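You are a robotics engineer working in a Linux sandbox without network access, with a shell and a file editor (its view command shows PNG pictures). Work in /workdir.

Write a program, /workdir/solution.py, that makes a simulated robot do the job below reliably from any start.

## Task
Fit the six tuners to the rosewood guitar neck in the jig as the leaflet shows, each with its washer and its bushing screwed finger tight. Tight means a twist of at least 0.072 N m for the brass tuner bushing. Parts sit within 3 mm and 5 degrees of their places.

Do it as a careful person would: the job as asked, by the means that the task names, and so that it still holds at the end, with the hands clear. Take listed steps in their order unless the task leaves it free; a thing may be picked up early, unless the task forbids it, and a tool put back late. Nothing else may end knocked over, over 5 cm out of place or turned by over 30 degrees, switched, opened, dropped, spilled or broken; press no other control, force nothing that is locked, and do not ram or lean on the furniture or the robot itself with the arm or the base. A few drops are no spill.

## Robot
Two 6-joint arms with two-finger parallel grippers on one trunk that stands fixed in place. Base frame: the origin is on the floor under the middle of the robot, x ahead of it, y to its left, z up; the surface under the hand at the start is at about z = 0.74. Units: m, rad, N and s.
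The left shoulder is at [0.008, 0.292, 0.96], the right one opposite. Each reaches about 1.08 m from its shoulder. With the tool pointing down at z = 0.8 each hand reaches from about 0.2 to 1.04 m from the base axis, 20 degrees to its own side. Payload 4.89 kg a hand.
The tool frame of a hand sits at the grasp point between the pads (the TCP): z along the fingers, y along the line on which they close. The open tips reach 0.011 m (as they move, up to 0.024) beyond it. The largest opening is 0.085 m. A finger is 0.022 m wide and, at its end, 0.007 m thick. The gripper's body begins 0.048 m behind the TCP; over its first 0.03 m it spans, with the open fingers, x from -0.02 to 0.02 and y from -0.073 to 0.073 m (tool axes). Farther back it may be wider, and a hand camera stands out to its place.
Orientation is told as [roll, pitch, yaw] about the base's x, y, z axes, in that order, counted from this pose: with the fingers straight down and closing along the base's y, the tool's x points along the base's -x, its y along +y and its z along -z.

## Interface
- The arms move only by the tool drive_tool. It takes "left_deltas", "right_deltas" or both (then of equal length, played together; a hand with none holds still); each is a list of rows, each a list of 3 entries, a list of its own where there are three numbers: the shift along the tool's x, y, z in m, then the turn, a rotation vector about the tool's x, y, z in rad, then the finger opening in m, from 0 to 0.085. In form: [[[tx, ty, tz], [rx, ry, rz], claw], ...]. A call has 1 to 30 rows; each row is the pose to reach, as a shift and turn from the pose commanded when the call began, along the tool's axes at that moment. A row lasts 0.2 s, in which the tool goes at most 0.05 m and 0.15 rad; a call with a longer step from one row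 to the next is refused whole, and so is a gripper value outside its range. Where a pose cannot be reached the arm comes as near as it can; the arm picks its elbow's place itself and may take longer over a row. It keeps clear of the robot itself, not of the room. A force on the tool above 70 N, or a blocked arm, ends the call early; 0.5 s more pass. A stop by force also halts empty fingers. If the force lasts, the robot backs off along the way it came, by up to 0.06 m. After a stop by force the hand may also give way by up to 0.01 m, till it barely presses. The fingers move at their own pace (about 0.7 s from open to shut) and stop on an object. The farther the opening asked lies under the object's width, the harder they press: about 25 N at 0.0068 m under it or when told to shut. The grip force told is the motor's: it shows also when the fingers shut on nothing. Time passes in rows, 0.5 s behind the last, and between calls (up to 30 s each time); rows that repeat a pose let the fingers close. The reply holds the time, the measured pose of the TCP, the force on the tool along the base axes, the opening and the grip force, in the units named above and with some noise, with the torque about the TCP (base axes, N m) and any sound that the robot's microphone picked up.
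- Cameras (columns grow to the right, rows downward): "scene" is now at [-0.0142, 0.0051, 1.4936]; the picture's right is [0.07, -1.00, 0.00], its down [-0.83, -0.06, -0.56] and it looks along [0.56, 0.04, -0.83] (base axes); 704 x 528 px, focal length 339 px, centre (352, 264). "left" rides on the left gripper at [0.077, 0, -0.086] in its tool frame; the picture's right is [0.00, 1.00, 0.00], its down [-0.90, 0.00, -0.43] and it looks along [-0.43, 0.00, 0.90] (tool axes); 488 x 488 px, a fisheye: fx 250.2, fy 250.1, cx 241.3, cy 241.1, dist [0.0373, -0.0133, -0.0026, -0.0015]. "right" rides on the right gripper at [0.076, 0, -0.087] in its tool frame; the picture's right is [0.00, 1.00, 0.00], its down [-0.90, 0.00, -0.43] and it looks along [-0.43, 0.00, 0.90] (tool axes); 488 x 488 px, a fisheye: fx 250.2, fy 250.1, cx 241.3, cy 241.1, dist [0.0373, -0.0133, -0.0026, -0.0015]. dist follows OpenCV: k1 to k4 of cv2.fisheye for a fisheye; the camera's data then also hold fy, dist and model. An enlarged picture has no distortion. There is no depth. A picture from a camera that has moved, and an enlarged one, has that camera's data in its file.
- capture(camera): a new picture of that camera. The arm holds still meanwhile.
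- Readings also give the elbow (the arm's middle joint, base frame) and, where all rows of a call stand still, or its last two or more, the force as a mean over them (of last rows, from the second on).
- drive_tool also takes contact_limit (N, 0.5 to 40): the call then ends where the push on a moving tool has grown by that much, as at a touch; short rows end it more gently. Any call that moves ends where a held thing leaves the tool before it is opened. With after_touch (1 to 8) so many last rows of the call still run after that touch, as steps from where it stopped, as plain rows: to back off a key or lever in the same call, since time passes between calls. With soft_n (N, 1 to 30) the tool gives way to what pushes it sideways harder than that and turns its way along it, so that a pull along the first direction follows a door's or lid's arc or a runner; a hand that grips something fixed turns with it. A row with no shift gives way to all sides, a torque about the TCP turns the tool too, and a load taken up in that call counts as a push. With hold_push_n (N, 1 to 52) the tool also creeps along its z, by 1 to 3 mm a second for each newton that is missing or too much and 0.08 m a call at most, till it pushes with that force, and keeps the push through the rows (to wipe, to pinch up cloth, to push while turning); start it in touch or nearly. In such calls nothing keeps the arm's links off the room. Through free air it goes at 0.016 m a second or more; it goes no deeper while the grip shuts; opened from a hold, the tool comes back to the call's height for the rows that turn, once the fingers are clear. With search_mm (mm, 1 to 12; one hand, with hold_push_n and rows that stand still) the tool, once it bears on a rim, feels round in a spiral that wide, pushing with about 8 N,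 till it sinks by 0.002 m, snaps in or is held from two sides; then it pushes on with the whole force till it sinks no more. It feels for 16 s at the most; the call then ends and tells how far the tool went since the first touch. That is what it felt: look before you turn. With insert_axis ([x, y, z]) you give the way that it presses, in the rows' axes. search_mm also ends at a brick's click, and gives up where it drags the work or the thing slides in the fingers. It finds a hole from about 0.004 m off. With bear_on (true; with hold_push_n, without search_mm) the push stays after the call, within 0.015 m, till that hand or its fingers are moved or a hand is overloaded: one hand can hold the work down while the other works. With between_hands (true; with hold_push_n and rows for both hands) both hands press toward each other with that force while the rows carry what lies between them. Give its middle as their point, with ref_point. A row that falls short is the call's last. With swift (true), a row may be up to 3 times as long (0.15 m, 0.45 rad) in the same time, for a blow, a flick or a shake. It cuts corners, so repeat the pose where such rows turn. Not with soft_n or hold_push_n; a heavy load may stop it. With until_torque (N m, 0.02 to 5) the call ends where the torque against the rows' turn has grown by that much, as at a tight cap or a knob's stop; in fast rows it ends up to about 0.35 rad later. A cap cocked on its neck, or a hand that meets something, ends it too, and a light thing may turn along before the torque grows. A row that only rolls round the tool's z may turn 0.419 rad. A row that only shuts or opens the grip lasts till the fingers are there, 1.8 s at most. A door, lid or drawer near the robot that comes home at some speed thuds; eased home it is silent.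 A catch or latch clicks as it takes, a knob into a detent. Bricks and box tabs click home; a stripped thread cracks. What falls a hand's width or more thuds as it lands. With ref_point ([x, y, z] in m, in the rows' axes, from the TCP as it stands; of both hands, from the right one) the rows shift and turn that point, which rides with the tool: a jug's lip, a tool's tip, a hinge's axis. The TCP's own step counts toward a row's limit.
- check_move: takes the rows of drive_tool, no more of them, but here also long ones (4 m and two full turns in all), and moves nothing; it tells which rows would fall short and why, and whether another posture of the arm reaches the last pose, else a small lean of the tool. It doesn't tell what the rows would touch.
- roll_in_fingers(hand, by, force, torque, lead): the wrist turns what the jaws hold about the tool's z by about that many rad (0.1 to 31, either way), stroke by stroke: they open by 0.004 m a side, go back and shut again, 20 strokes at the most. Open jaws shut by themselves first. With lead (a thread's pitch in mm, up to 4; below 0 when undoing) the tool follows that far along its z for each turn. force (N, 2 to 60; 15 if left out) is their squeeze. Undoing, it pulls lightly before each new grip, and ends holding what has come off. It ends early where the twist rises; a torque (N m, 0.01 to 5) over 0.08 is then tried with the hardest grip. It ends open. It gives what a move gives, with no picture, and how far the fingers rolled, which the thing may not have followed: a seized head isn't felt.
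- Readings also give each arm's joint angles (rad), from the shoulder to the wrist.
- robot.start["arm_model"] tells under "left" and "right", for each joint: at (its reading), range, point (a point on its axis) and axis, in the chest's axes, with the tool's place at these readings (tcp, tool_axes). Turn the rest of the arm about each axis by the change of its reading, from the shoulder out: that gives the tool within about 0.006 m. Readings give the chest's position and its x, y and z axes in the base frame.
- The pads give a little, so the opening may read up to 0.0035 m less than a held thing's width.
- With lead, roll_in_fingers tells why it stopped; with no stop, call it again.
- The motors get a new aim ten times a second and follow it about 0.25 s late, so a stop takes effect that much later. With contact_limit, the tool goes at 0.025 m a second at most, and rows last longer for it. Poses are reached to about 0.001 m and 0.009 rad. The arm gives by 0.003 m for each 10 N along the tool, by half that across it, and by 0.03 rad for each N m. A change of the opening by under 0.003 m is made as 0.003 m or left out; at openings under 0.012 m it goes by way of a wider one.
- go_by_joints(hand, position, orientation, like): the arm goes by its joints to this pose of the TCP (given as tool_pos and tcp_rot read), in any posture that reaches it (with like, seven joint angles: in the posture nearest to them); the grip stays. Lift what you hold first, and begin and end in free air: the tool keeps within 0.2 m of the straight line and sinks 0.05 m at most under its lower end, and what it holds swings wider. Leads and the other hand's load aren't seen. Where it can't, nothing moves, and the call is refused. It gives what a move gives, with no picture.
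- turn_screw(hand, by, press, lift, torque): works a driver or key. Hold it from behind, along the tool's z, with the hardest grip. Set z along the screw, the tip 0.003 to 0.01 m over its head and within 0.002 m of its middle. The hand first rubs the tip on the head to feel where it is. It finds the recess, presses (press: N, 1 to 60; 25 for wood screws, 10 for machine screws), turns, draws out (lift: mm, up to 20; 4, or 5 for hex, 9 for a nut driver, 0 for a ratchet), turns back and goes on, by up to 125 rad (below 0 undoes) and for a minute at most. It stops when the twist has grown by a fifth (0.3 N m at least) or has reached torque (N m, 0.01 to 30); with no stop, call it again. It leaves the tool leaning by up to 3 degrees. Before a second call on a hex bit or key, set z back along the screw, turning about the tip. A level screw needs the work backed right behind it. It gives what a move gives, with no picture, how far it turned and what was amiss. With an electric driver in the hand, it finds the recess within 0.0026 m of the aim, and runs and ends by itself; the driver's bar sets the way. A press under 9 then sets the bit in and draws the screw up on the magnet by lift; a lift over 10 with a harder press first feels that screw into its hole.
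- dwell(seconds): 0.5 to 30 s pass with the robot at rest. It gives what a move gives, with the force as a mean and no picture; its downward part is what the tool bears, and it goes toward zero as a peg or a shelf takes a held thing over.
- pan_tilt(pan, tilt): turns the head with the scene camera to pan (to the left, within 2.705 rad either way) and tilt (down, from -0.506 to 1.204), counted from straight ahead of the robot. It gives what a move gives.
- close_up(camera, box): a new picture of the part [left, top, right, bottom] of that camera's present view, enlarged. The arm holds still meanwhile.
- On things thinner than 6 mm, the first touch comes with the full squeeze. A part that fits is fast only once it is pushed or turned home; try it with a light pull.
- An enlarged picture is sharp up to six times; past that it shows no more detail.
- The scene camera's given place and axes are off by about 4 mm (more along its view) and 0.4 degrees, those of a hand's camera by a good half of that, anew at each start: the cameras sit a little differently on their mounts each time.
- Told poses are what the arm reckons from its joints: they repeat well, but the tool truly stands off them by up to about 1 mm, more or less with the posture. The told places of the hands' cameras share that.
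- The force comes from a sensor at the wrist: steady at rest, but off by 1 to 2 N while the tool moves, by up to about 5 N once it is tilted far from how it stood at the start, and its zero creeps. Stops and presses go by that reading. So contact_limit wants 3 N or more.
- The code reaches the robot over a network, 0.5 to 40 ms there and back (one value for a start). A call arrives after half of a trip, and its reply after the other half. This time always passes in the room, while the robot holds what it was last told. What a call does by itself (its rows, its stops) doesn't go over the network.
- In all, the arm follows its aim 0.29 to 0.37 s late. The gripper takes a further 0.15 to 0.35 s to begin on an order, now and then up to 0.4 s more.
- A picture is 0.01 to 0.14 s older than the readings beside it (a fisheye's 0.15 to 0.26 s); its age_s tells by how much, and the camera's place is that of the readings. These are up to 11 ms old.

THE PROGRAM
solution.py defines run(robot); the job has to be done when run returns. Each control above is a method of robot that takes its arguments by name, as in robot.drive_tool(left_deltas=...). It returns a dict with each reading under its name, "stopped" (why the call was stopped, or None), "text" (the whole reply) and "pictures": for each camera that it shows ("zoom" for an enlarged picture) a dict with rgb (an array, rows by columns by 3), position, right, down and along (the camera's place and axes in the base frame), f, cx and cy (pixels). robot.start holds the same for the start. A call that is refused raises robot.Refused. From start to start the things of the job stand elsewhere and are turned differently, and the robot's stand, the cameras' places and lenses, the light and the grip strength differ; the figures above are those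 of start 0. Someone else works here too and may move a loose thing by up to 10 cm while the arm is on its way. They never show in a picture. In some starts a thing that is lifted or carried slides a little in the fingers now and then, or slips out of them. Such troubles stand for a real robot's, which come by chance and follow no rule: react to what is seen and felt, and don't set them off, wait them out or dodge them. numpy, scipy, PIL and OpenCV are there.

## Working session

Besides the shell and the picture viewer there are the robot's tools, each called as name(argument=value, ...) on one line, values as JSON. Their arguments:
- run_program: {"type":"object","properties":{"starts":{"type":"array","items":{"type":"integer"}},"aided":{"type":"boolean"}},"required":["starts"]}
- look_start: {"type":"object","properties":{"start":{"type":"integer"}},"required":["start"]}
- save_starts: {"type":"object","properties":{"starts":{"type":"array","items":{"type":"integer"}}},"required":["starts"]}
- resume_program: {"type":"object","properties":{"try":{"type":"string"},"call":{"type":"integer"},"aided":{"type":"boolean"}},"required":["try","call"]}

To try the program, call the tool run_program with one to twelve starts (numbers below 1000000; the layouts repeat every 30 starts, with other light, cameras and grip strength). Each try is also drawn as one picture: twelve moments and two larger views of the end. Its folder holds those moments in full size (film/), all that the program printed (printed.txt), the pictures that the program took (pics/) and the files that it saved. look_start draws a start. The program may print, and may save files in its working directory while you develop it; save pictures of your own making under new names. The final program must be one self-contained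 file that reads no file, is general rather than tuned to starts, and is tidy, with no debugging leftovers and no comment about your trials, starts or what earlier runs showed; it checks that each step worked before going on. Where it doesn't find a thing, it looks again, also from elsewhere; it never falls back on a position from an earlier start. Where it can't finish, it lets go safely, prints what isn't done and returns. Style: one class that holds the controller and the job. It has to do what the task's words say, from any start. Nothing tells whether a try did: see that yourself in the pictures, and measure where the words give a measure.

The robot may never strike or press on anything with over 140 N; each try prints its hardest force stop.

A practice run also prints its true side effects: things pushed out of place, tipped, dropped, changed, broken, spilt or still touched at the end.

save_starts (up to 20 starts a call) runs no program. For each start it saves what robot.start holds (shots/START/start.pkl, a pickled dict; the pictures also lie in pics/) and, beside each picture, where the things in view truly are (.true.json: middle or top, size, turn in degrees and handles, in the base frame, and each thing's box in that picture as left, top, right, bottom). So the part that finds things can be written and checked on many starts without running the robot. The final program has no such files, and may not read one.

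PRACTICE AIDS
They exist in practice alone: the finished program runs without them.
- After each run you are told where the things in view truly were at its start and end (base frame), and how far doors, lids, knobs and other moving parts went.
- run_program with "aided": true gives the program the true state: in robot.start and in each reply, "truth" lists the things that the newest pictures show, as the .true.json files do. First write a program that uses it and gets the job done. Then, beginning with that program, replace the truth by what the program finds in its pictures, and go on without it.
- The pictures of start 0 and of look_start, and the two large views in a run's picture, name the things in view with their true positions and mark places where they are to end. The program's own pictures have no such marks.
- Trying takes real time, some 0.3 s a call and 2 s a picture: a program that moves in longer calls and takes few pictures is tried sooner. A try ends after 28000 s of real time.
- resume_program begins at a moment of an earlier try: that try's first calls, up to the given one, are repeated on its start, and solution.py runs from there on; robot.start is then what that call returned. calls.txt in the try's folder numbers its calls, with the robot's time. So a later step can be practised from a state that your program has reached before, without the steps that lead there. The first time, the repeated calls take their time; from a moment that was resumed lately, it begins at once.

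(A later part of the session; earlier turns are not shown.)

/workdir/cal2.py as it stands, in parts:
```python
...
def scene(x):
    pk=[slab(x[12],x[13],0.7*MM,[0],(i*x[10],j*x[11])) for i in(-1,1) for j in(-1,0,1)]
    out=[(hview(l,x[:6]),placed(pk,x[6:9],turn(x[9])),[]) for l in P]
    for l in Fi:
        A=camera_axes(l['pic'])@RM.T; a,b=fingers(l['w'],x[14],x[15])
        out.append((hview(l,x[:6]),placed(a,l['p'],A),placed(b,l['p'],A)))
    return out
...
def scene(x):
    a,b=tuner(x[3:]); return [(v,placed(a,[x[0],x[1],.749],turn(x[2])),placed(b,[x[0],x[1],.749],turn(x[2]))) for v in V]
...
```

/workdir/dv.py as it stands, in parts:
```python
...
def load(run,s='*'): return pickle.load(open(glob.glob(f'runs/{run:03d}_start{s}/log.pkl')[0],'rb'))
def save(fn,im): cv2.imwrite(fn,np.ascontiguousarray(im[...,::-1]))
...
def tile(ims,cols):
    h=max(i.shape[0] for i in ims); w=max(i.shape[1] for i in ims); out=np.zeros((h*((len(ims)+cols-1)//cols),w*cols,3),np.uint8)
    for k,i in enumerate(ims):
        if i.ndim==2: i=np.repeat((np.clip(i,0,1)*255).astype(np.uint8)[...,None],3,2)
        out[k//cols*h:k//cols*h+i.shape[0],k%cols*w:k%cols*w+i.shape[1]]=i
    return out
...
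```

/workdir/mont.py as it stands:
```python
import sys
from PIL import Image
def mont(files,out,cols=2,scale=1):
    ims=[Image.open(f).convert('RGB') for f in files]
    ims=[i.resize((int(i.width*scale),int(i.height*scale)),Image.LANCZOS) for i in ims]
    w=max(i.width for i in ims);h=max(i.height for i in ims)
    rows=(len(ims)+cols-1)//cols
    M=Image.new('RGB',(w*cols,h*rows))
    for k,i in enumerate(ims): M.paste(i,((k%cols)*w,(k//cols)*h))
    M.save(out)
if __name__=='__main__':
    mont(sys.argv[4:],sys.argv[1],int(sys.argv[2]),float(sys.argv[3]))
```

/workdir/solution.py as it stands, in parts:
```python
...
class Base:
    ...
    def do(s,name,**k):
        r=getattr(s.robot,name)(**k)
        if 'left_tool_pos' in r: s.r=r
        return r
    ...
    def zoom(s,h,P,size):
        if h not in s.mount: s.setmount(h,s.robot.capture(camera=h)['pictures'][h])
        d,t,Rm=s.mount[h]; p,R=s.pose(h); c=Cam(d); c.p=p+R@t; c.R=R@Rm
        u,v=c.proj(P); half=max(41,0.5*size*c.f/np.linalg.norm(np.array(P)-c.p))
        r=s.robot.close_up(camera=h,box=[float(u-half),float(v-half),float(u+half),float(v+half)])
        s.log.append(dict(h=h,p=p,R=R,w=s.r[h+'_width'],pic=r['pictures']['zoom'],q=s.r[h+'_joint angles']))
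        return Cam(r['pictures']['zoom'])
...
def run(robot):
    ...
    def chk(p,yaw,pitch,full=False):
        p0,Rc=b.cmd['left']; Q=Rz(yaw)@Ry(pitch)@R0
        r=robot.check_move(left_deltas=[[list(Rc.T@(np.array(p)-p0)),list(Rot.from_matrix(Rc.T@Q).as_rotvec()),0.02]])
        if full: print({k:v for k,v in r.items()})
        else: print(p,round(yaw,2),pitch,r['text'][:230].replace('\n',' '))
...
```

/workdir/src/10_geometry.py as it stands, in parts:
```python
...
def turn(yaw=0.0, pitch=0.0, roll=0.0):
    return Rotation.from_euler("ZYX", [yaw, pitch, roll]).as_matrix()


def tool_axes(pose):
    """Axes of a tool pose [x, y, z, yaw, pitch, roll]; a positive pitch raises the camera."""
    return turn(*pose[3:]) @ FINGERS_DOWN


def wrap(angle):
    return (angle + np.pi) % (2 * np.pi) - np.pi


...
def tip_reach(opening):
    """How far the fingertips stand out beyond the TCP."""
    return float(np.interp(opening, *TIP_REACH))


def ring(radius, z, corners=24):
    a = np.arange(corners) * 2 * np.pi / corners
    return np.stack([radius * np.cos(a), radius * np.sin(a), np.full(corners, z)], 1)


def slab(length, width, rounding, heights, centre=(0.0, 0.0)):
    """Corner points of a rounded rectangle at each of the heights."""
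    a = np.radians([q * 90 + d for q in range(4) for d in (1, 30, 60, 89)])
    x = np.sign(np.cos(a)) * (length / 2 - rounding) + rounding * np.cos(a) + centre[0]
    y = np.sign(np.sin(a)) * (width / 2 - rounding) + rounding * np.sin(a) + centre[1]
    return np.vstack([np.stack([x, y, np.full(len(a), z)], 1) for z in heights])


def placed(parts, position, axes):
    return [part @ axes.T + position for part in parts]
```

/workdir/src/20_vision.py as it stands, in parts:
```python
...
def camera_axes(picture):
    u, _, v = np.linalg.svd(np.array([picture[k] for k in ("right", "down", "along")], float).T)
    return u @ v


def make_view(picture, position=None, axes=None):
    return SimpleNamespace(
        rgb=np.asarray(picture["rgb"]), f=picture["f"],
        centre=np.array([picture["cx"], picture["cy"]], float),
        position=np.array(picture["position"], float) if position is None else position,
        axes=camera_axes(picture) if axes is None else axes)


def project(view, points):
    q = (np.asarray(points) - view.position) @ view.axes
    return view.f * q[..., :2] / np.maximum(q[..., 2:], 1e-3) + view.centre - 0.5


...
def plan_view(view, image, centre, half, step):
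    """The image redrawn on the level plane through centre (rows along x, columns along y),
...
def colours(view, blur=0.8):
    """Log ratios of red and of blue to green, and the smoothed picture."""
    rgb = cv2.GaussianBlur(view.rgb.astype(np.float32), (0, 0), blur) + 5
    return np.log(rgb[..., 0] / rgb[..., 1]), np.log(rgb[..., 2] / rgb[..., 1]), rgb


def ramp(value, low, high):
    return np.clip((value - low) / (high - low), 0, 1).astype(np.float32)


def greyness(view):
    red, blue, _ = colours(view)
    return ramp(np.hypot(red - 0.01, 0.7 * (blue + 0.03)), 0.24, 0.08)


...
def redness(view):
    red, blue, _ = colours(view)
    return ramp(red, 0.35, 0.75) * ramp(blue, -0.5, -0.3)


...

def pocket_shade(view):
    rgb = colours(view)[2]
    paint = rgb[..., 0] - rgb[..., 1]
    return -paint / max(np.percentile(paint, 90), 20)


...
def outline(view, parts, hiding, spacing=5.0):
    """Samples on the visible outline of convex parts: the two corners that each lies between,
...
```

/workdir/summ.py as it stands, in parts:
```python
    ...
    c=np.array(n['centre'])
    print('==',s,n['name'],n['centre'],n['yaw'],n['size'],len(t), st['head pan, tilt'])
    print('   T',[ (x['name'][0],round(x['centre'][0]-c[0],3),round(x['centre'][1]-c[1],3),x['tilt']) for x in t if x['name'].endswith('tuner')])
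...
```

run_program(starts=[0])

```text
start 0: the program ran to its end; ended at 28 s after 36 calls; force stops 0; side effects: none; picture: runs/008_start0/film.png
truly, at the start (base frame, m): rosewood guitar neck middle [0.614, -0.071, 0.783], turned -90.0 degrees; bass side tuner middle [0.599, 0.339, 0.768], turned -39.0 degrees; tuner washer middle [0.394, -0.05, 0.758], turned -90.0 degrees; bass side tuner middle [0.4, 0.371, 0.768], turned -179.0 degrees; tuner washer middle [0.394, -0.094, 0.758], turned -90.0 degrees; bass side tuner middle [0.408, 0.252, 0.768], turned 21.0 degrees; tuner washer middle [0.394, -0.138, 0.758], turned -90.0 degrees; treble side tuner middle [0.346, 0.239, 0.768], turned -103.0 degrees; tuner washer middle [0.394, -0.182, 0.758], turned -90.0 degrees; treble side tuner middle [0.346, 0.345, 0.768], turned 105.0 degrees; tuner washer middle [0.394, -0.226, 0.758], turned -90.0 degrees; treble side tuner middle [0.347, 0.396, 0.768], turned -92.0 degrees; tuner washer middle [0.394, -0.27, 0.758], turned -90.0 degrees; brass tuner bushing middle [0.394, 0.18, 0.755], turned 171.0 degrees; brass tuner bushing middle [0.421, -0.08, 0.755], turned 1.0 degrees; brass tuner bushing middle [0.372, 0.068, 0.755], turned -153.0 degrees
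truly, at the end (base frame, m): rosewood guitar neck middle [0.614, -0.071, 0.783], turned -90.0 degrees; bass side tuner middle [0.599, 0.339, 0.768], turned -40.0 degrees; tuner washer middle [0.394, -0.05, 0.758], turned -90.0 degrees; bass side tuner middle [0.4, 0.371, 0.768], turned -179.0 degrees; tuner washer middle [0.394, -0.094, 0.758], turned -90.0 degrees; bass side tuner middle [0.408, 0.252, 0.768], turned 21.0 degrees; tuner washer middle [0.394, -0.138, 0.758], turned -90.0 degrees; treble side tuner middle [0.346, 0.239, 0.768], turned -103.0 degrees; tuner washer middle [0.394, -0.182, 0.758], turned -90.0 degrees; treble side tuner middle [0.346, 0.345, 0.768], turned 105.0 degrees; tuner washer middle [0.394, -0.226, 0.758], turned -90.0 degrees; treble side tuner middle [0.347, 0.396, 0.768], turned -92.0 degrees; tuner washer middle [0.394, -0.27, 0.758], turned -90.0 degrees; brass tuner bushing middle [0.394, 0.18, 0.755], turned 171.0 degrees; brass tuner bushing middle [0.421, -0.08, 0.755], turned 1.0 degrees; brass tuner bushing middle [0.372, 0.068, 0.755], turned -153.0 degrees
 the tool turned by [0.0, 0.262, -0.052] rad about the ba
[0.215, 0.42, 0.78] 0.75 0.55 left hand would fall short: row 1 (row 1: the arm would meet the robot's body; short by 0.017 m and 0.07 rad; no clear posture reaches the last pose from here; it does with the tool turned by [-0.244, 0.035, 0.105] rad about the b
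[0.215, 0.42, 0.78] 1.5 0.3 left hand would fall short: row 1 (row 1: the arm would meet the robot's body; short by 0.084 m and 0.576 rad; no clear posture reaches the last pose from here; it does with the tool turned by [-0.349, 0.384, -0.105] rad about the
[0.215, 0.42, 0.78] 1.5 0.55 left hand would fall short: row 1 (row 1: the arm would meet the robot's body; short by 0.077 m and 0.559 rad; no clear posture reaches the last pose from here; it does with the tool turned by [-0.349, 0.349, -0.192] rad about the
[0.234, 0.4, 0.86] 0 0 left hand would fall short: row 1 (row 1: the arm would meet the robot's body; short by 0.035 m and 0.0 rad; no clear posture reaches the last pose from here; it does with the tool turned by [0.0, 0.262, 0.0] rad about the base ax
[0.234, 0.4, 0.9] 0.75 0 left hand would fall short: row 1 (row 1: the arm would meet the robot's body; short by 0.043 m and 0.209 rad; no clear posture reaches the last pose from here; it does with the tool turned by [0.017, 0.262, 0.0] rad about the bas
[0.26, 0.4, 0.9] 0 0 every row is in reach
-35 9.9 [0.5008, 0.2753, 0.7751] [0.0, -0.612, -1.566] F [0.5, -1.4, 2.0] M [0.19, 0.13, -0.06] w 0.0196 0.0 stop stopped in row 2 (left hand): the force on the tool changed by as much as was asked; the commanded pose now lies on the row's line, as far along as the tool got
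-42 15.5 [0.4997, 0.2748, 0.7743] [0.002, -0.735, -1.576] F [1.0, -1.8, 2.8] M [0.32, 0.14, -0.05] w 0.0199 0.1 stop stopped in row 2 (left hand): the force on the tool changed by as much as was asked; the commanded pose now lies on the row's line, as far along as the tool got
-48 21.2 [0.4995, 0.2745, 0.7735] [-0.005, -0.834, -1.569] F [0.9, -1.5, 3.3] M [0.29, 0.19, -0.16] w 0.0196 0.1 stop stopped in row 2 (left hand): the force on the tool changed by as much as was asked; the commanded pose now lies on the row's line, as far along as the tool got
-54 26.9 [0.5004, 0.2757, 0.772] [0.003, -0.944, -1.573] F [0.9, -1.9, 3.9] M [0.36, 0.15, -0.13] w 0.0199 0.5 stop stopped in row 2 (left hand): the force on the tool changed by as much as was asked; the commanded pose now lies on the row's line, as far along as the tool got
```

```bash
cd /workdir && head -17 runs/008_start0/printed.txt | cut -c1-420; ls runs/008_start0/pics; python3 mont.py v/a.png 3 0.8 runs/008_start0/pics/0[1-9]*.png runs/008_start0/film/10*.png
```

```text
{'stopped': None, 'text': "left hand would fall short: row 1 (row 1: the arm would meet the robot's body; short by 0.033 m and 0.0 rad; no clear posture reaches the last pose from here; it does with the tool turned by [-0.192, 0.192, 0.0] rad about the base axes)", 'left hand would fall short': "row 1 (row 1: the arm would meet the robot's body; short by 0.033 m and 0.0 rad; no clear posture reaches the last pose fro
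{'stopped': None, 'text': "left hand would fall short: row 1 (row 1: the arm would meet the robot's body; short by 0.086 m and 0.0 rad; no clear posture reaches the last pose from here; it does with the tool turned by [-0.192, 0.192, 0.0] rad about the base axes)", 'left hand would fall short': "row 1 (row 1: the arm would meet the robot's body; short by 0.086 m and 0.0 rad; no clear posture reaches the last pose fro
[0.234, 0.4, 0.78] 0 0.3 left hand would fall short: row 1 (row 1: the arm would meet the robot's body; short by 0.024 m and 0.035 rad; no clear posture reaches the last pose from here; it does with the tool turned by [-0.175, 0.192, 0.052] rad about the 
[0.234, 0.4, 0.78] 0 0.55 every row is in reach
[0.234, 0.4, 0.78] 0.75 0.3 left hand would fall short: row 1 (row 1: the arm would meet the robot's body; short by 0.037 m and 0.14 rad; no clear posture reaches the last pose from here; it does with the tool turned by [-0.175, 0.192, 0.0] rad about the bas
[0.234, 0.4, 0.78] 0.75 0.55 every row is in reach
[0.234, 0.4, 0.78] 1.5 0.3 left hand would fall short: row 1 (row 1: the arm would meet the robot's body; short by 0.063 m and 0.471 rad; no clear posture reaches the last pose from here; it does with the tool turned by [-0.349, 0.384, -0.105] rad about the
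[0.234, 0.4, 0.78] 1.5 0.55 left hand would fall short: row 1 (row 1: the arm would meet the robot's body; short by 0.057 m and 0.436 rad; no clear posture reaches the last pose from here; it does with the tool turned by [0.017, 0.227, -0.14] rad about the b
[0.215, 0.42, 0.78] 0 0.3 left hand would fall short: row 1 (row 1: the arm would meet the robot's body; short by 0.047 m and 0.07 rad; another posture of the arm reaches the last pose)
[0.215, 0.42, 0.78] 0 0.55 every row is in reach
[0.215, 0.42, 0.78] 0.75 0.3 left hand would fall short: row 1 (row 1: the arm would meet the robot's body; short by 0.062 m and 0.227 rad; no clear posture reaches the last pose from here; it does with the tool turned by [0.0, 0.262, -0.052] rad about the ba
[0.215, 0.42, 0.78] 0.75 0.55 left hand would fall short: row 1 (row 1: the arm would meet the robot's body; short by 0.017 m and 0.07 rad; no clear posture reaches the last pose from here; it does with the tool turned by [-0.244, 0.035, 0.105] rad about the b
[0.215, 0.42, 0.78] 1.5 0.3 left hand would fall short: row 1 (row 1: the arm would meet the robot's body; short by 0.084 m and 0.576 rad; no clear posture reaches the last pose from here; it does with the tool turned by [-0.349, 0.384, -0.105] rad about the
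[0.215, 0.42, 0.78] 1.5 0.55 left hand would fall short: row 1 (row 1: the arm would meet the robot's body; short by 0.077 m and 0.559 rad; no clear posture reaches the last pose from here; it does with the tool turned by [-0.349, 0.349, -0.192] rad about the
[0.234, 0.4, 0.86] 0 0 left hand would fall short: row 1 (row 1: the arm would meet the robot's body; short by 0.035 m and 0.0 rad; no clear posture reaches the last pose from here; it does with the tool turned by [0.0, 0.262, 0.0] rad about the base ax
[0.234, 0.4, 0.9] 0.75 0 left hand would fall short: row 1 (row 1: the arm would meet the robot's body; short by 0.043 m and 0.209 rad; no clear posture reaches the last pose from here; it does with the tool turned by [0.017, 0.262, 0.0] rad about the bas
[0.26, 0.4, 0.9] 0 0 every row is in reach
000_left.json
000_left.png
000_right.json
000_right.png
000_scene.json
000_scene.png
028_left.json
028_left.png
029_zoom.json
029_zoom.png
```

View /workdir/v/a.png

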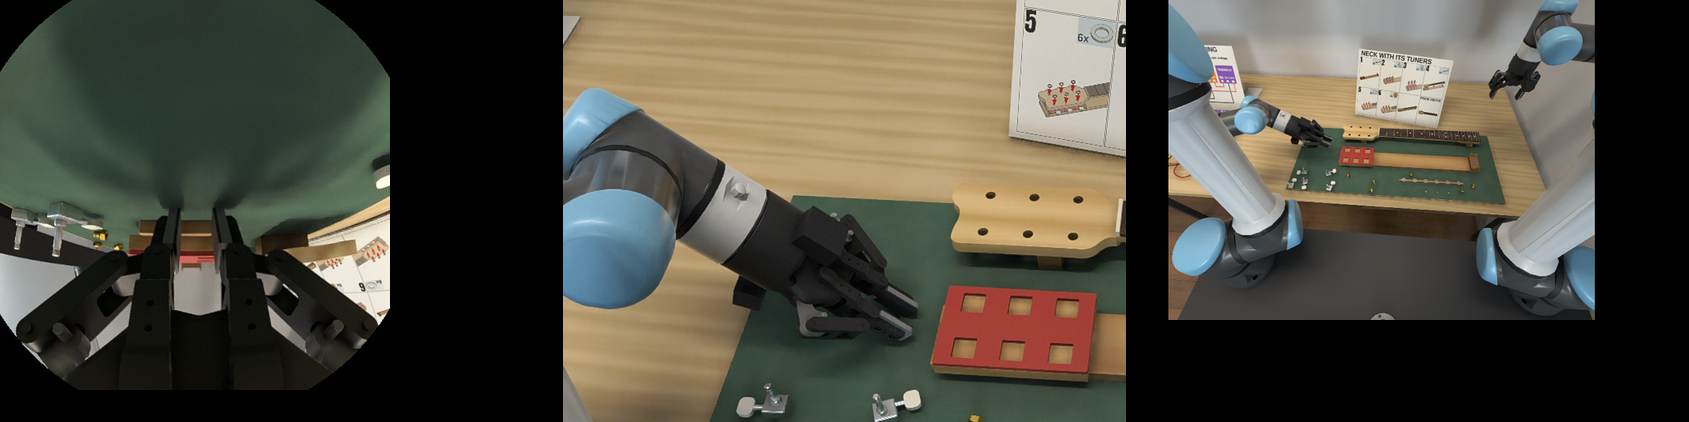

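```bash
cd /workdir && cat > src/30_parts.py <<'E'


def find_shapes(view, image, centre, half, step, kinds, yaws, least):
    """Things of the kinds that stand near centre, at its height, by template matching; best first."""
    lift = kinds[0].height * UP
    plan, grid = plan_view(view, image, centre + lift, half, step)
    slant = (centre - view.position) / (centre - view.position)[2]
    size = int(1.25 * max(np.linalg.norm(np.vstack(k.solid), axis=1).max() for k in kinds) / step)
    plan = cv2.copyMakeBorder(plan, size, size, size, size, cv2.BORDER_CONSTANT)
    plan += 0.1 * (np.indices(plan.shape).sum(0) % 2).astype(np.float32)
    trials = [(kind, yaw) for kind in kinds for yaw in yaws]
    score, choice = np.full(grid.shape[:2], -1.0), np.zeros(grid.shape[:2], int)
    for k, (kind, yaw) in enumerate(trials):
        shape = np.zeros((2 * size + 1, 2 * size + 1), np.uint8)
        for part in placed(kind.solid, -lift, turn(yaw)):
            corners = (part - part[:, 2:] * slant)[:, 1::-1] / step + size
            cv2.fillConvexPoly(shape, cv2.convexHull(np.round(corners * 16).astype(np.int32)), 1, cv2.LINE_8, 4)
        rim = cv2.dilate(shape, np.ones((3, 3), np.uint8), iterations=max(2, size // 8))
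        pattern = np.where(shape, 1 / shape.sum(), -1.0 * rim / (rim.sum() - shape.sum()))
        result = cv2.matchTemplate(plan, pattern.astype(np.float32), cv2.TM_CCORR)
        choice[result > score] = k
        score = np.maximum(score, result)
    things = []
    while score.max() > least:
        best = np.unravel_index(score.argmax(), score.shape)
        kind, yaw = trials[choice[best]]
        things.append(SimpleNamespace(kind=kind, position=grid[best] - lift, axes=turn(yaw), score=score[best]))
        score[np.linalg.norm(grid - grid[best], axis=-1) < kind.spacing] = -1
    return things


# ---------------------------------------------------------------- the parts

def tuner_kind(name, side):
    """A tuner with its origin under the middle of its body and its key toward -x."""
    body = slab(20.8 * MM, 19.9 * MM, 0.8 * MM, [10.1 * MM])
    key = slab(14 * MM, 18 * MM, 5 * MM, [5.9 * MM, 10.7 * MM], (-25.3 * MM, -4 * MM * side))
    shaft = slab(10 * MM, 4 * MM, 0.5 * MM, [7 * MM, 9 * MM], (-14.5 * MM, -4 * MM * side))
    foot = np.array([2 * MM, 2.3 * MM * side, 0])
    post = np.vstack([ring(3 * MM, 10 * MM), ring(3 * MM, 38 * MM)]) + foot
    return SimpleNamespace(name=name, tint=greyness, edged=[body, key], plain=[shaft, post], foot=foot,
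                           solid=[body, key, shaft, post], height=10 * MM, spacing=30 * MM)


BASS = tuner_kind("bass tuner", 1)
TREBLE = tuner_kind("treble tuner", -1)
E
cat > t.py <<'E'
from dv import *
import time
def truth(s):
    th={}
    for f in glob.glob(f'shots/{s%30}/pics/*.true.json'):
        for t in json.load(open(f))['things']: th[(t['name'],tuple(t['centre']))]=t
    return list(th.values())
ims=[]
for s in range(12):
    L=load(7,s); T=truth(s); N=np.array([t for t in T if 'neck' in t['name']][0]['centre'])
    v=make_view(L[1]); c=np.array([N[0]-.127,N[1]+.224+.17,.749]); t0=time.time()
    g=greyness(v)
    F=find_shapes(v,g,c,(.23,.17),1.25*MM,[BASS,TREBLE],np.radians(np.arange(0,360,10)),0.25)
    o=''
    for f in F[:9]:
        tt=[t for t in T if 'side' in t['name']]
        m=f.position+f.axes@np.array([-.011,0,0]); d=[np.linalg.norm(m[:2]-t['centre'][:2]) for t in tt]; t=tt[int(np.argmin(d))]
        o+=f" {f.score:.2f}/{min(d)*1000:.0f}{'' if t['name'][0]==f.kind.name[0] else 'X'}"
    print(s,o,round(time.time()-t0,1))
    if s in(1,4,8): ims+=[v.rgb,g]
save('v/a.png',tile(ims,2))
E
python3 t.py
```

```text
0  0.83/7 0.80/6 0.80/4 0.78/5 0.75/7 0.73/4 0.54/14X 0.53/111X 0.53/12X 0.2
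1  0.81/4 0.80/4 0.79/1 0.79/4 0.57/148X 0.54/106X 0.53/75 0.52/9X 0.50/13X 0.2
2  0.79/9 0.76/9 0.76/7 0.73/10 0.73/9 0.72/9 0.53/15X 0.46/12 0.46/10X 0.1
3  0.82/9 0.82/7 0.80/9 0.80/8 0.74/7 0.54/10 0.50/11X 0.49/14 0.48/14 0.2
4  0.82/3 0.82/4 0.78/1 0.70/4 0.67/0 0.52/151X 0.51/10X 0.50/113 0.49/67 0.2
5  0.76/6 0.72/8 0.72/9 0.71/8 0.68/7 0.65/8 0.62/151X 0.55/117 0.52/134X 0.2
6  0.83/13 0.79/14X 0.78/15 0.73/16 0.72/14 0.71/17 0.54/11X 0.53/8X 0.46/17 0.1
7  0.85/9 0.85/7 0.81/9 0.80/9 0.76/6 0.71/10 0.58/164 0.51/3 0.51/15X 0.1
8  0.85/3 0.85/2 0.82/3 0.79/5 0.78/5 0.54/71X 0.53/10X 0.49/10 0.46/8X 0.2
9  0.82/2 0.81/3 0.77/4 0.76/2 0.76/3 0.75/2 0.61/124 0.58/83X 0.54/91X 0.2
10  0.79/10 0.76/12 0.76/12 0.72/17 0.69/13 0.68/11 0.51/6X 0.50/4 0.48/17X 0.1
11  0.81/3 0.80/2 0.80/3 0.77/3 0.53/95X 0.50/7X 0.49/4 0.48/99 0.47/11X 0.1
```

View /workdir/v/a.png

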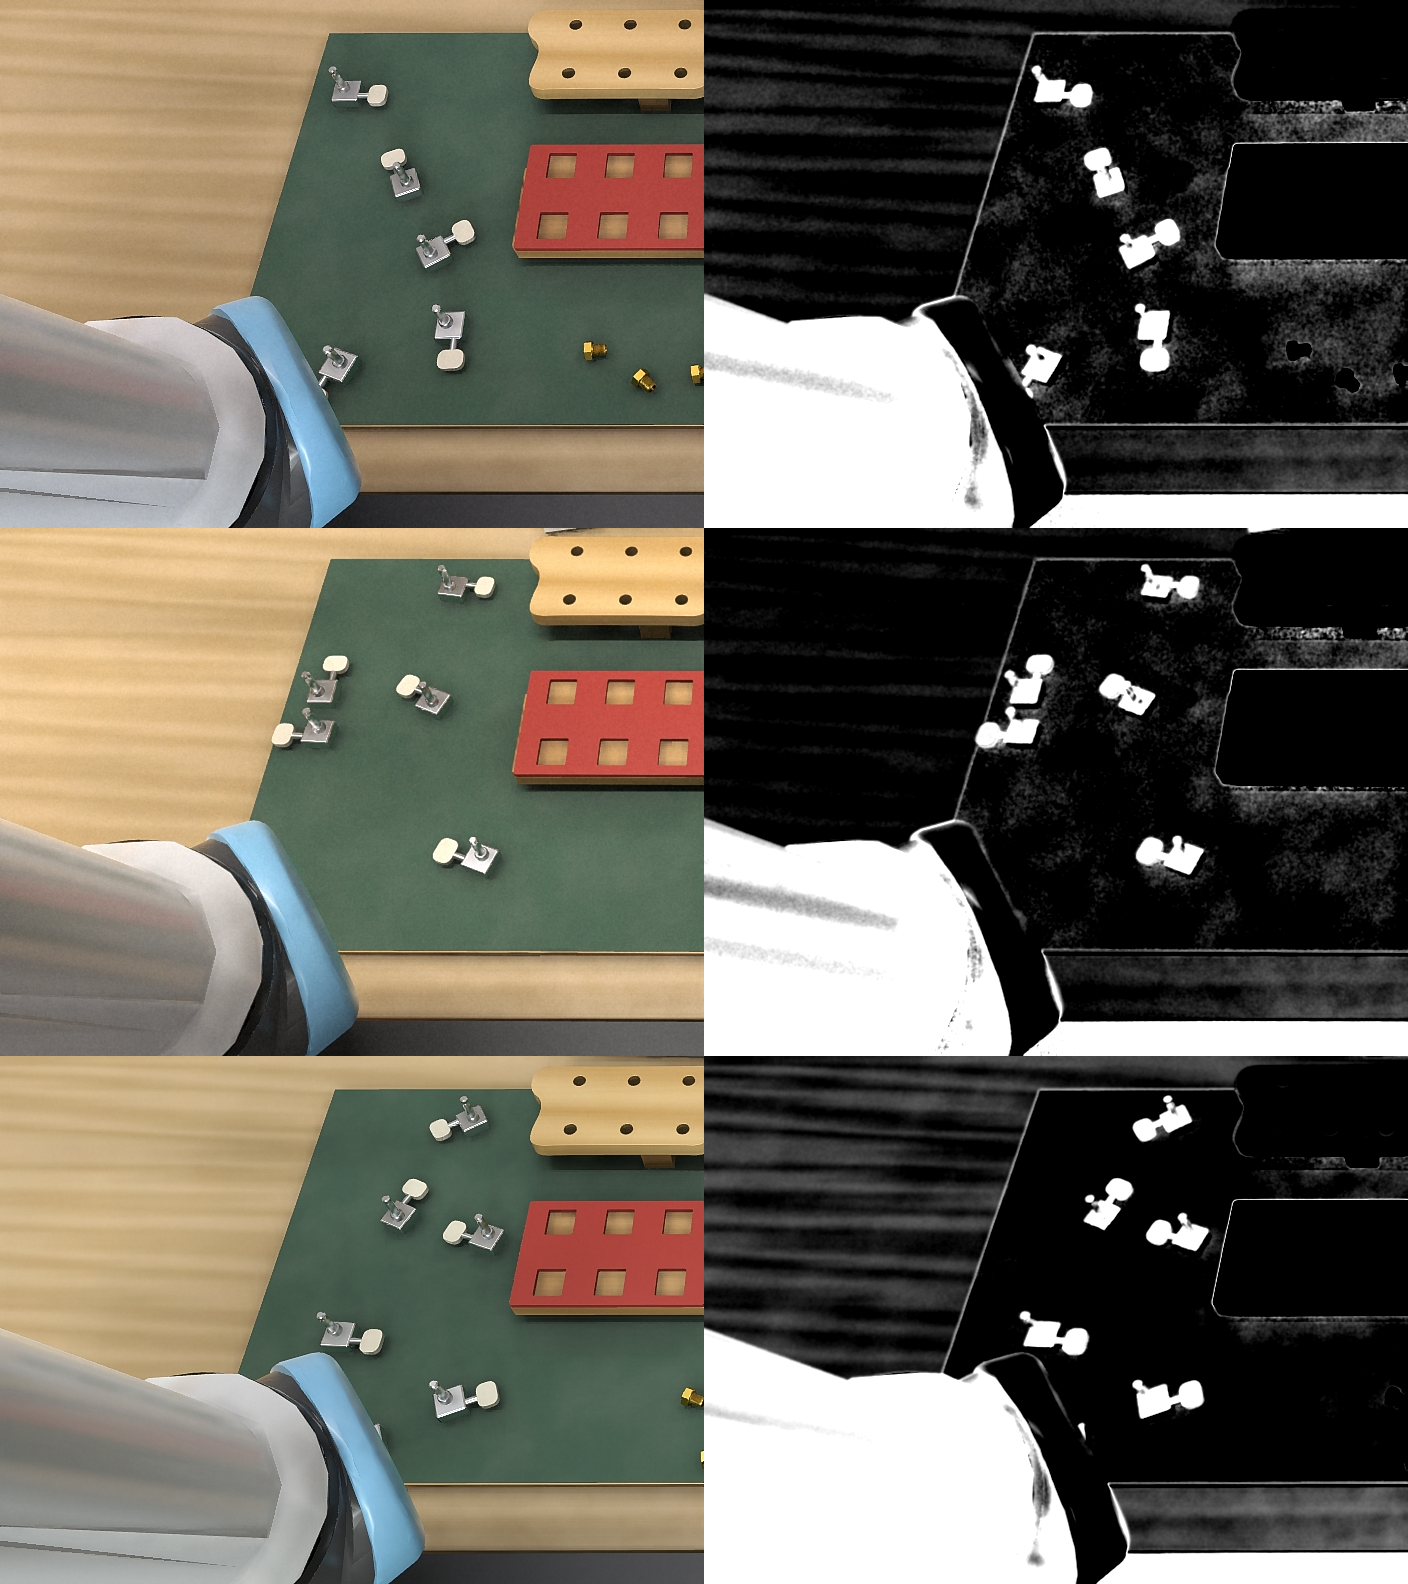

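```bash
cd /workdir && cat > src/00_head.py <<'E'
from types import SimpleNamespace

import cv2
import numpy as np
from scipy.ndimage import gaussian_filter1d, map_coordinates
from scipy.spatial.transform import Rotation

MM = 0.001
DEG = np.pi / 180
UP = np.array([0.0, 0.0, 1.0])
LEFT, RIGHT = "left", "right"

FINGERS_DOWN = np.diag([-1.0, 1.0, -1.0])
TIP_REACH = np.array([[0, 12, 20, 30, 40, 60, 85], [24.1, 24.5, 24.3, 23.5, 22.4, 18.8, 10.9]]) * MM
TIP = 24.3 * MM * UP
WIDE = 85 * MM
WRIST_RANGE = 2.93
WRIST_OFFSET = 0.133
TABLE = 0.74
E
python3 - <<'E'
import re
s=open('/workdir/src/20_vision.py').read()
a=s.index('def make_view'); b=s.index('def project')
s=s[:a]+'''def make_view(picture):
    return SimpleNamespace(
        rgb=np.asarray(picture["rgb"]), f=picture["f"], centre=np.array([picture["cx"], picture["cy"]], float),
        position=np.array(picture["position"], float), axes=camera_axes(picture), cast=np.zeros(2), hand=[])


def mounted(view, mount):
    """The view of a hand's camera, set in its place on the tool."""
    position, axes = view.tool
    return SimpleNamespace(**{**vars(view), "position": position + axes @ mount[:3],
                              "axes": axes @ Rotation.from_rotvec(mount[3:]).as_matrix()})


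def fisheye_pixels(lens, rays):
    off_axis = np.hypot(rays[..., :1], rays[..., 1:2]) + 1e-9
    angle = np.arctan2(off_axis, rays[..., 2:])
    bent = angle * (1 + sum(k * angle ** (2 * n + 2) for n, k in enumerate(lens["dist"])))
    return rays[..., :2] / off_axis * bent * [lens["f"], lens["fy"]] + [lens["cx"], lens["cy"]]


'''+s[b:]
s=s.replace('''    return np.log(rgb[..., 0] / rgb[..., 1]), np.log(rgb[..., 2] / rgb[..., 1]), rgb
''','''    return np.log(rgb[..., 0] / rgb[..., 1]) - view.cast[0], np.log(rgb[..., 2] / rgb[..., 1]) - view.cast[1], rgb
''')
open('/workdir/src/20_vision.py','w').write(s)
s=open('/workdir/src/10_geometry.py').read()
s=s.replace('''def wrap(angle):''','''def rotation(vector):
    return Rotation.from_rotvec(vector).as_matrix()


def make_pose(position, axes, near_yaw):
    yaw, pitch, roll = Rotation.from_matrix(axes @ FINGERS_DOWN).as_euler("ZYX")
    return np.array([*position, near_yaw + wrap(yaw - near_yaw), pitch, roll])


def pose_for(point, target, yaw, pitch=0.0):
    """The tool pose that puts a point of the tool's frame on the target."""
    return np.array([*(target - turn(yaw, pitch) @ FINGERS_DOWN @ point), yaw, pitch, 0.0])


def raised(pose, height):
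    return pose + height * np.array([0, 0, 1, 0, 0, 0])


def yaw_of(axes):
    return np.arctan2(axes[1, 0], axes[0, 0])


def wrap(angle):''')
s=s.replace('''def placed(parts''','''def block(x, y, z):
    return np.array([[a, b, c] for a in x for b in y for c in z], float)


def placed(parts''')
open('/workdir/src/10_geometry.py','w').write(s)
s=open('/workdir/src/30_parts.py').read()
s=s[:s.index('# ------')]+'''# ---------------------------------------------------------------- the parts

def finger_pads(opening):
    face = slab(22 * MM, 37.5 * MM, 3.7 * MM, [0], (0, tip_reach(opening) - 18.75 * MM))[:, [0, 2, 1]]
    return [np.vstack([face + [0, side * (opening / 2 + back), 0] for back in (0, 6.5 * MM)]) for side in (-1, 1)]


def finger_links(opening):
    tip = tip_reach(opening) * UP
    backs = [block((-13, 13), (5 * side, 20 * side), (-30, 3)) * MM + [0, side * opening / 2, 0] for side in (-1, 1)]
    return [part + tip for part in backs + [block((-13, 13), (-60, 60), (-45, -36)) * MM]]


def make_kind(name, tint, height, spacing, edged=(), holes=(), plain=(), solid=None, **more):
    """What a sort of thing looks like. In the image that tint makes, its edged parts are bright and
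    its holes dark, and its plain parts only hide. Its solid parts make the template that is sought
    in the plane at that height; two such things lie spacing apart at least."""
    return SimpleNamespace(name=name, tint=tint, height=height, spacing=spacing, edged=list(edged),
                           holes=list(holes), plain=list(plain), solid=solid or [*edged, *plain], **more)


def tuner_kind(name, side):
    """A tuner with its origin under the middle of its body and its key toward -x."""
    body = slab(20.8 * MM, 19.9 * MM, 0.8 * MM, [10.1 * MM])
    key = slab(14 * MM, 18 * MM, 5 * MM, [5.9 * MM, 10.7 * MM], (-25.3 * MM, -4 * MM * side))
    shaft = slab(10 * MM, 4 * MM, 0.5 * MM, [7 * MM, 9 * MM], (-14.5 * MM, -4 * MM * side))
    foot = np.array([2 * MM, 2.3 * MM * side, 0])
    post = np.vstack([ring(3 * MM, 10 * MM), ring(3 * MM, 38 * MM)]) + foot
    return make_kind(name, greyness, 10 * MM, 30 * MM, [body, key], plain=[shaft, post], foot=foot)


BASS = tuner_kind("bass tuner", 1)
TREBLE = tuner_kind("treble tuner", -1)

PLATE_HEIGHT = 29.5 * MM
POCKETS = [np.array([25.5 * row, 44.0 * place, 0]) * MM for row in (-1, 1) for place in (-1, 0, 1)]
PLATE = make_kind(
    "jig", paintedness, 0, 0.1, holes=[slab(22 * MM, 21 * MM, 0.7 * MM, [0], pocket[:2]) for pocket in POCKETS],
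    solid=[block(x, (-68, 68), [0]) * MM for x in ((-40, -36.5), (-14.5, 14.5), (36.5, 40))]
    + [block((-40, 40), y, [0]) * MM for y in ((-68, -54.5), (-33.5, -10.5), (10.5, 33.5), (54.5, 68))])
'''
open('/workdir/src/30_parts.py','w').write(s)
s=open('/workdir/src/20_vision.py').read()
s=s.replace('''def pocket_shade(view):
    rgb = colours(view)[2]
    paint = rgb[..., 0] - rgb[..., 1]
    return -paint / max(np.percentile(paint, 90), 20)
''','''def paintedness(view):
    rgb = colours(view)[2]
    paint = rgb[..., 0] - 2 * rgb[..., 1] + rgb[..., 2]
    return ramp(paint, 0, max(np.percentile(paint, 97), 30))
''')
open('/workdir/src/20_vision.py','w').write(s)
E
cat > src/50_control.py <<'E'


class TunerFitter:
    """Drives the two arms and their cameras, and fits the tuners to the neck with them."""

    def __init__(self, robot):
        self.robot = robot
        self.now = robot.start
        self.base, self.lens, self.mount, self.cast, self.aim, self.claw = {}, {}, {}, {}, {}, {}
        for hand in (LEFT, RIGHT):
            self.base[hand] = np.add(self.now["chest position"], self.now["arm_model"][hand]["point"][0])
            self.aim[hand] = pose = self.pose(hand)
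            self.claw[hand] = WIDE
            self.lens[hand] = lens = self.now["pictures"][hand]
            axes = tool_axes(pose)
            self.mount[hand] = np.r_[(lens["position"] - pose[:3]) @ axes,
                                     Rotation.from_matrix(axes.T @ camera_axes(lens)).as_rotvec()]
            self.cast[hand] = np.zeros(2)
        self.floor = TABLE + 0.01
        self.jig = None
        self.seen = []

    # ------------------------------------------------------------ moving

    def call(self, name, **arguments):
        reply = getattr(self.robot, name)(**arguments)
        if "left_tool_pos" in reply:
            self.now = reply
        return reply

    def pose(self, hand):
        """The measured pose, with the yaw counted on through half turns as the wrist stands."""
        roll, pitch, yaw = self.now[hand + "_tcp_rot"]
        joints = self.now[hand + "_joint angles"]
        wound = (joints[6] - joints[0]) * (1 if hand == LEFT else -1)
        return np.array([*self.now[hand + "_tool_pos"], wound + wrap(yaw - wound), pitch, roll])

    def width(self, hand):
        return self.now[hand + "_width"]

    def distance(self, hand, spot):
        return np.linalg.norm((spot - self.base[hand])[:2])

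    def outward(self, hand, spot):
        x, y, _ = spot - self.base[hand]
        return np.arctan2(y, x)

    def wrist_yaw(self, hand, spot, yaw, period=2 * np.pi):
        """Of the yaws a period apart, the one nearest to the middle of the wrist's range over the spot."""
        skew = np.arcsin(min(WRIST_OFFSET / self.distance(hand, spot), 0.7))
        middle = self.outward(hand, spot) + (skew if hand == LEFT else -skew)
        return middle + np.clip((yaw - middle + period / 2) % period - period / 2, -WRIST_RANGE, WRIST_RANGE)

    def rows(self, hand, poses):
        start, axes = self.aim[hand][:3], tool_axes(self.aim[hand])
        return [[((pose[:3] - start) @ axes).tolist(),
                 Rotation.from_matrix(axes.T @ tool_axes(pose)).as_rotvec().tolist(), self.claw[hand]] for pose in poses]

    def drive(self, goals, step=0.04, hold=0, **options):
        """Take the hands to their goal poses along straight lines; False if something stopped them."""
        starts = {hand: self.aim[hand] for hand in goals}
        ways = {hand: goals[hand] - starts[hand] for hand in goals}
        count = int(max(max(np.linalg.norm(way[:3]) / step, abs(way[3:]).sum() / 0.14) for way in ways.values())) + 1
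        shares = np.r_[np.arange(1, count + 1) / count, np.ones(hold)]
        for first in range(0, len(shares), 20):
            paths = {hand: starts[hand] + np.outer(shares[first:first + 20], ways[hand]) for hand in goals}
            deltas = {hand + "_deltas": self.rows(hand, path) for hand, path in paths.items()}
            stopped = self.call("drive_tool", **deltas, **options)["stopped"]
            for hand, path in paths.items():
                start, way, pose = starts[hand], ways[hand], self.pose(hand)
                got = (pose - start)[:3] @ way[:3] / max(way[:3] @ way[:3], 1e-9)
                self.aim[hand] = start + np.clip(got, 0, 1) * way if stopped else path[-1]
                if np.linalg.norm((pose - self.aim[hand])[:3]) > 8 * MM or abs(pose - self.aim[hand])[3:].max() > 0.05:
                    self.aim[hand], stopped = pose, True
            if stopped:
                return False
        return True

    def move(self, hand, pose, **options):
        if not self.drive({hand: pose}, **options):
            raise RuntimeError(f"the {hand} arm was stopped on its way")

    def lift(self, hand, height, **options):
        self.move(hand, raised(self.aim[hand], height), **options)

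    def route(self, hand, pose):
        """Corners of the way to a pose that stays over all that stands on the mat."""
        here, there = self.aim[hand], np.array(pose)
        if np.linalg.norm((there - here)[:2]) < 0.01 and abs(there - here)[3:].max() < 0.1:
            return [there]
        clear = self.floor + 0.11
        return ([raised(here, clear - here[2])] * int(here[2] < clear - 0.01)
                + [raised(there, clear - there[2])] * int(there[2] < clear - 0.01) + [there])

    def travel(self, hand, pose, claw=None):
        *corners, goal = self.route(hand, pose)
        for k, corner in enumerate(corners):
            if k and claw is not None:
                self.claw[hand] = claw
            self.move(hand, corner)
        if claw is not None:
            self.claw[hand] = claw
        self.move(hand, goal, hold=3)

    def in_reach(self, hand, *poses):
        path, last = [], self.aim[hand]
        for pose in self.route(hand, poses[0]) + list(poses[1:]):
            count = int(abs(pose - last)[3:].sum() / 1.5) + 1
            path += [last + (pose - last) * (k + 1) / count for k in range(count)]
            last = pose
        return "fall short" not in self.call("check_move", **{hand + "_deltas": self.rows(hand, path)})["text"]

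    def settle(self, hand, point, target):
        """Bring a point of the tool's frame onto the target. The arm moves in steps of a millimetre,
        so a slight lean makes up what is left of the way."""
        upright = tool_axes(self.aim[hand])
        lever = upright @ point
        leaned = np.zeros(3)
        for _ in range(7):
            pose = self.pose(hand)
            miss = target - pose[:3] - tool_axes(pose) @ point
            if np.linalg.norm(miss[:2]) < 0.3 * MM and abs(miss[2]) < 0.8 * MM:
                return
            steps = np.round((miss + leaned) / MM) * MM
            leaned = (miss + leaned - steps) * [1, 1, 0]
            lean = np.cross(UP, leaned) / min(lever[2], -0.02)
            self.move(hand, make_pose(self.aim[hand][:3] + steps, rotation(lean) @ upright, pose[3]), hold=2)

    def feel_down(self, hand, depth, limit=3.0, step=1.5 * MM):
        """Go down until the hand, or what it holds, touches; False if nothing did."""
        return not self.drive({hand: raised(self.aim[hand], -depth)}, step=step, contact_limit=limit)

    def set_claw(self, openings):
        self.claw.update(openings)
        for hold in (0, 2):
            self.drive({hand: self.aim[hand] for hand in openings}, hold=hold)

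    def park(self, hand):
        side = 1 if hand == LEFT else -1
        self.travel(hand, np.array([0.42, 0.45 * side, 1.05, 0, 0, 0]))

    # ------------------------------------------------------------ looking

    def look(self, hand, spot, radius):
        """An enlarged picture of the hand's camera that shows the spot and this much round it."""
        pose, lens, mount = self.pose(hand), self.lens[hand], self.mount[hand]
        axes = tool_axes(pose)
        rays = ((ring(radius, 0, 8) + spot - pose[:3]) @ axes - mount[:3]) @ rotation(mount[3:])
        pixels = fisheye_pixels(lens, rays)
        size = lens["rgb"].shape[0]
        half = np.clip(np.ptp(pixels, axis=0).max() / 2, size / 12, size / 3)
        middle = np.clip((pixels.min(0) + pixels.max(0)) / 2, half, size - half)
        reply = self.call("close_up", camera=hand, box=np.r_[middle - half, middle + half].tolist())
        view = make_view(reply["pictures"]["zoom"])
        view.tool, view.cast, view.opening = (pose[:3], axes), self.cast[hand], self.width(hand)
        view.hand = placed(finger_pads(view.opening) + finger_links(view.opening), *view.tool)
        return mounted(view, mount)

    def viewpoint(self, hand, spot, distance, yaw=None):
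        """A pose from which the camera looks down on the spot, past the fingers. Very near the arm's
        base and very far from it the hand leans, so that it gets there."""
        lean = np.interp(self.distance(hand, spot), [0.16, 0.33, 0.72, 1.0], [25, 0, 0, -30]) * DEG
        yaw = self.outward(hand, spot) if yaw is None else yaw
        aside = 8 * DEG
        sight = self.mount[hand][:3] + distance * np.array([-np.sin(aside), 0, np.cos(aside)])
        return pose_for(sight, spot, yaw, aside + lean * np.cos(yaw - self.outward(hand, spot)))

    def look_down(self, hand, spot, distance, radius):
        self.travel(hand, self.viewpoint(hand, spot, distance))
        return self.look(hand, spot, radius)
E
cat > src/55_setup.py <<'E'

    # ------------------------------------------------------------ getting ready

    def find_jig(self):
        """Find the jig's red plate with the head's camera, then with the left hand's."""
        level = self.floor + PLATE_HEIGHT
        yaws = np.arange(-30, 31, 3) * DEG
        for hand in (LEFT, RIGHT):
            self.park(hand)
        for pan, tilt in ((0, 1.0), (0.4, 0.9), (-0.4, 0.9), (0, 0.7)):
            self.call("pan_tilt", pan=pan, tilt=tilt)
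            view = make_view(self.call("capture", camera="scene")["pictures"]["scene"])
            middle = np.array([0.6, 0.0, level])
            for guess in find_shapes(view, redness(view), middle, (0.4, 0.6), 3 * MM, [PLATE], yaws, 0.3)[:2]:
                near = self.look_down(LEFT, guess.position, 0.28, 0.12)
                found = find_shapes(near, redness(near), guess.position, 0.11, MM, [PLATE], yaws, 0.6)
                if found:
                    self.jig = found[0]
                    return
        raise RuntimeError("the jig is nowhere to be seen")

    def finger_views(self, hand):
        views = []
        for opening in (45 * MM, 14 * MM):
            self.set_claw({hand: opening})
            pose = self.pose(hand)
            views.append(self.look(hand, pose[:3] + tool_axes(pose) @ (0.7 * TIP), opening / 2 + 12 * MM))
        return views

    def calibrate_left(self):
        """Fit the left camera's place on the hand, and the jig's, to views of the pockets and the fingers."""
        centre, yaw = self.jig.position, yaw_of(self.jig.axes)
        plates = []
        for turned, before, height in ((90, 0, 70), (90, 65, 70), (-90, 65, 70), (-90, 0, 70), (0, 65, 60), (0, 0, 40)):
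            self.travel(LEFT, pose_for(np.array([before, 0, height]) * MM, centre, yaw + turned * DEG), WIDE)
            plates.append(self.look(LEFT, centre, 0.065))
        fingers = self.finger_views(LEFT)
        self.keep("cal", plates, fingers, self.mount[LEFT], self.jig)  #dev

    def work(self):
        self.find_jig()
        self.calibrate_left()
E
cat > src/90_run.py <<'E'


def run(robot):
    TunerFitter(robot).work()
E
cat > devtail.py <<'E'


# ======================================================== development harness
import pickle, base64, zlib, os, time, traceback
np.set_printoptions(precision=4, suppress=True, linewidth=200)
_trace = open('trace.txt', 'w')
def _say(*a): print(*a, file=_trace, flush=True)
os.makedirs('dbg', exist_ok=True)
_count = [0]
def _dump(o): return zlib.compress(pickle.dumps(o), 1)
_fit = fit_outlines
def fit_outlines(images, scene, guess, spread, reaches, **k):
    x, shares = _fit(images, scene, guess, spread, reaches, **k)
    ims = {}
    for view, parts, hiding in scene(x):
        im = ims.setdefault(id(view.rgb), view.rgb.copy())
        a, b, s, n = outline(view, parts, hiding, 4); uv = project(view, np.vstack(parts))
        for u, v in np.round(uv[a] + (uv[b] - uv[a]) * s[:, None]).astype(int):
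            if 0 <= u < im.shape[1] and 0 <= v < im.shape[0]: im[v, u] = (255, 0, 255)
    _count[0] += 1
    cv2.imwrite(f'dbg/{_calls[0]:04d}_{_count[0]}.jpg', np.hstack(list(ims.values()))[..., ::-1], [1, 92])
    _say(f'   fit {_calls[0]:04d}_{_count[0]}', np.round((x - np.array(guess)) * 1000, 2), np.round(shares, 2))
    return x, shares
_calls = [0]
class Dev(TunerFitter):
    def call(self, name, **a):
        _calls[0] += 1
        r = super().call(name, **a)
        o = {k: v for k, v in a.items() if 'deltas' not in k and k != 'box'}
        line = f'{_calls[0]} {self.now["clock"]} {name} {o or ""}'
        for h in (LEFT, RIGHT):
            if name != 'check_move' and (h + '_deltas' in a or a.get('hand') == h):
                n = self.now
                line += f' {h[0]} {np.round(self.pose(h) * 1000, 1)} w{n[h + "_width"] * 1000:.1f} g{n[h + "_finger_force"]} F{n[h + "_wrist_force"]} M{n[h + "_moment"]}'
        extra = [l for l in r['text'].split('\n') if not l.startswith(('clock', 'left_', 'right_', 'chest', 'head pan', 'left joints', 'right joints'))]
        if name not in ('close_up', 'capture'): line += ' | ' + ' '.join(extra)[:330].replace('the force on the tool changed by as much as was asked; the commanded pose now lies on the row\'s line, as far along as the tool got', 'TOUCH')
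        _say(line)
        return r
    def look(self, *a):
        v = super().look(*a)
        open(f'dbg/{_calls[0]:04d}.view', 'wb').write(_dump(v))
        return v
    def note(self, *a): _say('>>', *a)
    def keep(self, name, *o): open(f'dbg/{name}.pkl', 'wb').write(_dump(o))
    def checkpoint(self, name):
        st = {k: v for k, v in vars(self).items() if k not in ('robot', 'now')}
        st['lens'] = {h: {**l, 'rgb': np.zeros((l['rgb'].shape[0], 0))} for h, l in self.lens.items()}
        f = open(f'dbg/{_calls[0]:04d}.state', 'wb'); p = _P(f); p.dump((st, _calls[0])); f.close()
        _say('== checkpoint', _calls[0], name)
_KINDS = {v.name: v for v in list(globals().values()) if isinstance(v, SimpleNamespace) and hasattr(v, 'tint')}
class _P(pickle.Pickler):
    def persistent_id(self, o): return o.name if isinstance(o, SimpleNamespace) and hasattr(o, 'tint') else None
class _U(pickle.Unpickler):
    def persistent_load(self, n): return _KINDS[n]
def run(robot):
    import io
    if _STATE:
        job = Dev.__new__(Dev); st, _calls[0] = _U(io.BytesIO(base64.b64decode(_STATE))).load()
        vars(job).update(st); job.robot = robot; job.now = robot.start
        if 'left_tool_pos' not in job.now: job.now = robot.dwell(seconds=0.5)
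    else: job = Dev(robot)
    try: _MAIN(job)
    except Exception: _say(traceback.format_exc()); raise
def _MAIN(job): job.work()
E
cat > build.py <<'E'
"""build.py [final | state-file] [extra.py]"""
import sys,glob,base64,re
src=''.join(open(f).read() for f in sorted(glob.glob('/workdir/src/*.py')))
a=sys.argv[1:]
if a[:1]==['final']:
    out=''.join(l for l in src.splitlines(True) if not l.rstrip().endswith('#dev'))
else:
    st=[x for x in a if x.endswith('.state')]; ex=[x for x in a if x.endswith('.py')]
    out=src+open('/workdir/devtail.py').read()+'_STATE=%r\n'%(base64.b64encode(open(st[0],'rb').read()).decode() if st else '')+''.join(open(x).read() for x in ex)
compile(out,'solution.py','exec'); open('/workdir/solution.py','w').write(out); print(len(out.splitlines()),'lines')
E
python3 - <<'E'
s=open('/workdir/dv.py').read()
s=s[:s.index('RM=')]+'''import zlib
def rd(fn): return pickle.loads(zlib.decompress(open(glob.glob(fn)[0],'rb').read()))
def view(run,s,call): return rd(f'runs/{run:03d}_start{s}*/dbg/{call:04d}.view')
def truth(s):
    th={}
    for f in glob.glob(f'shots/{s%30}/pics/*.true.json'):
        for t in json.load(open(f))['things']: th[(t['name'],tuple(t['centre']))]=t
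    return list(th.values())
'''
open('/workdir/dv.py','w').write(s)
E
sed -i 's/self.keep("cal", plates, fingers, self.mount\[LEFT\], self.jig)/self.keep("cal", plates, fingers, self.mount[LEFT], self.jig.position, self.jig.axes)/' src/55_setup.py; python3 build.py
```

```text
622 lines
```

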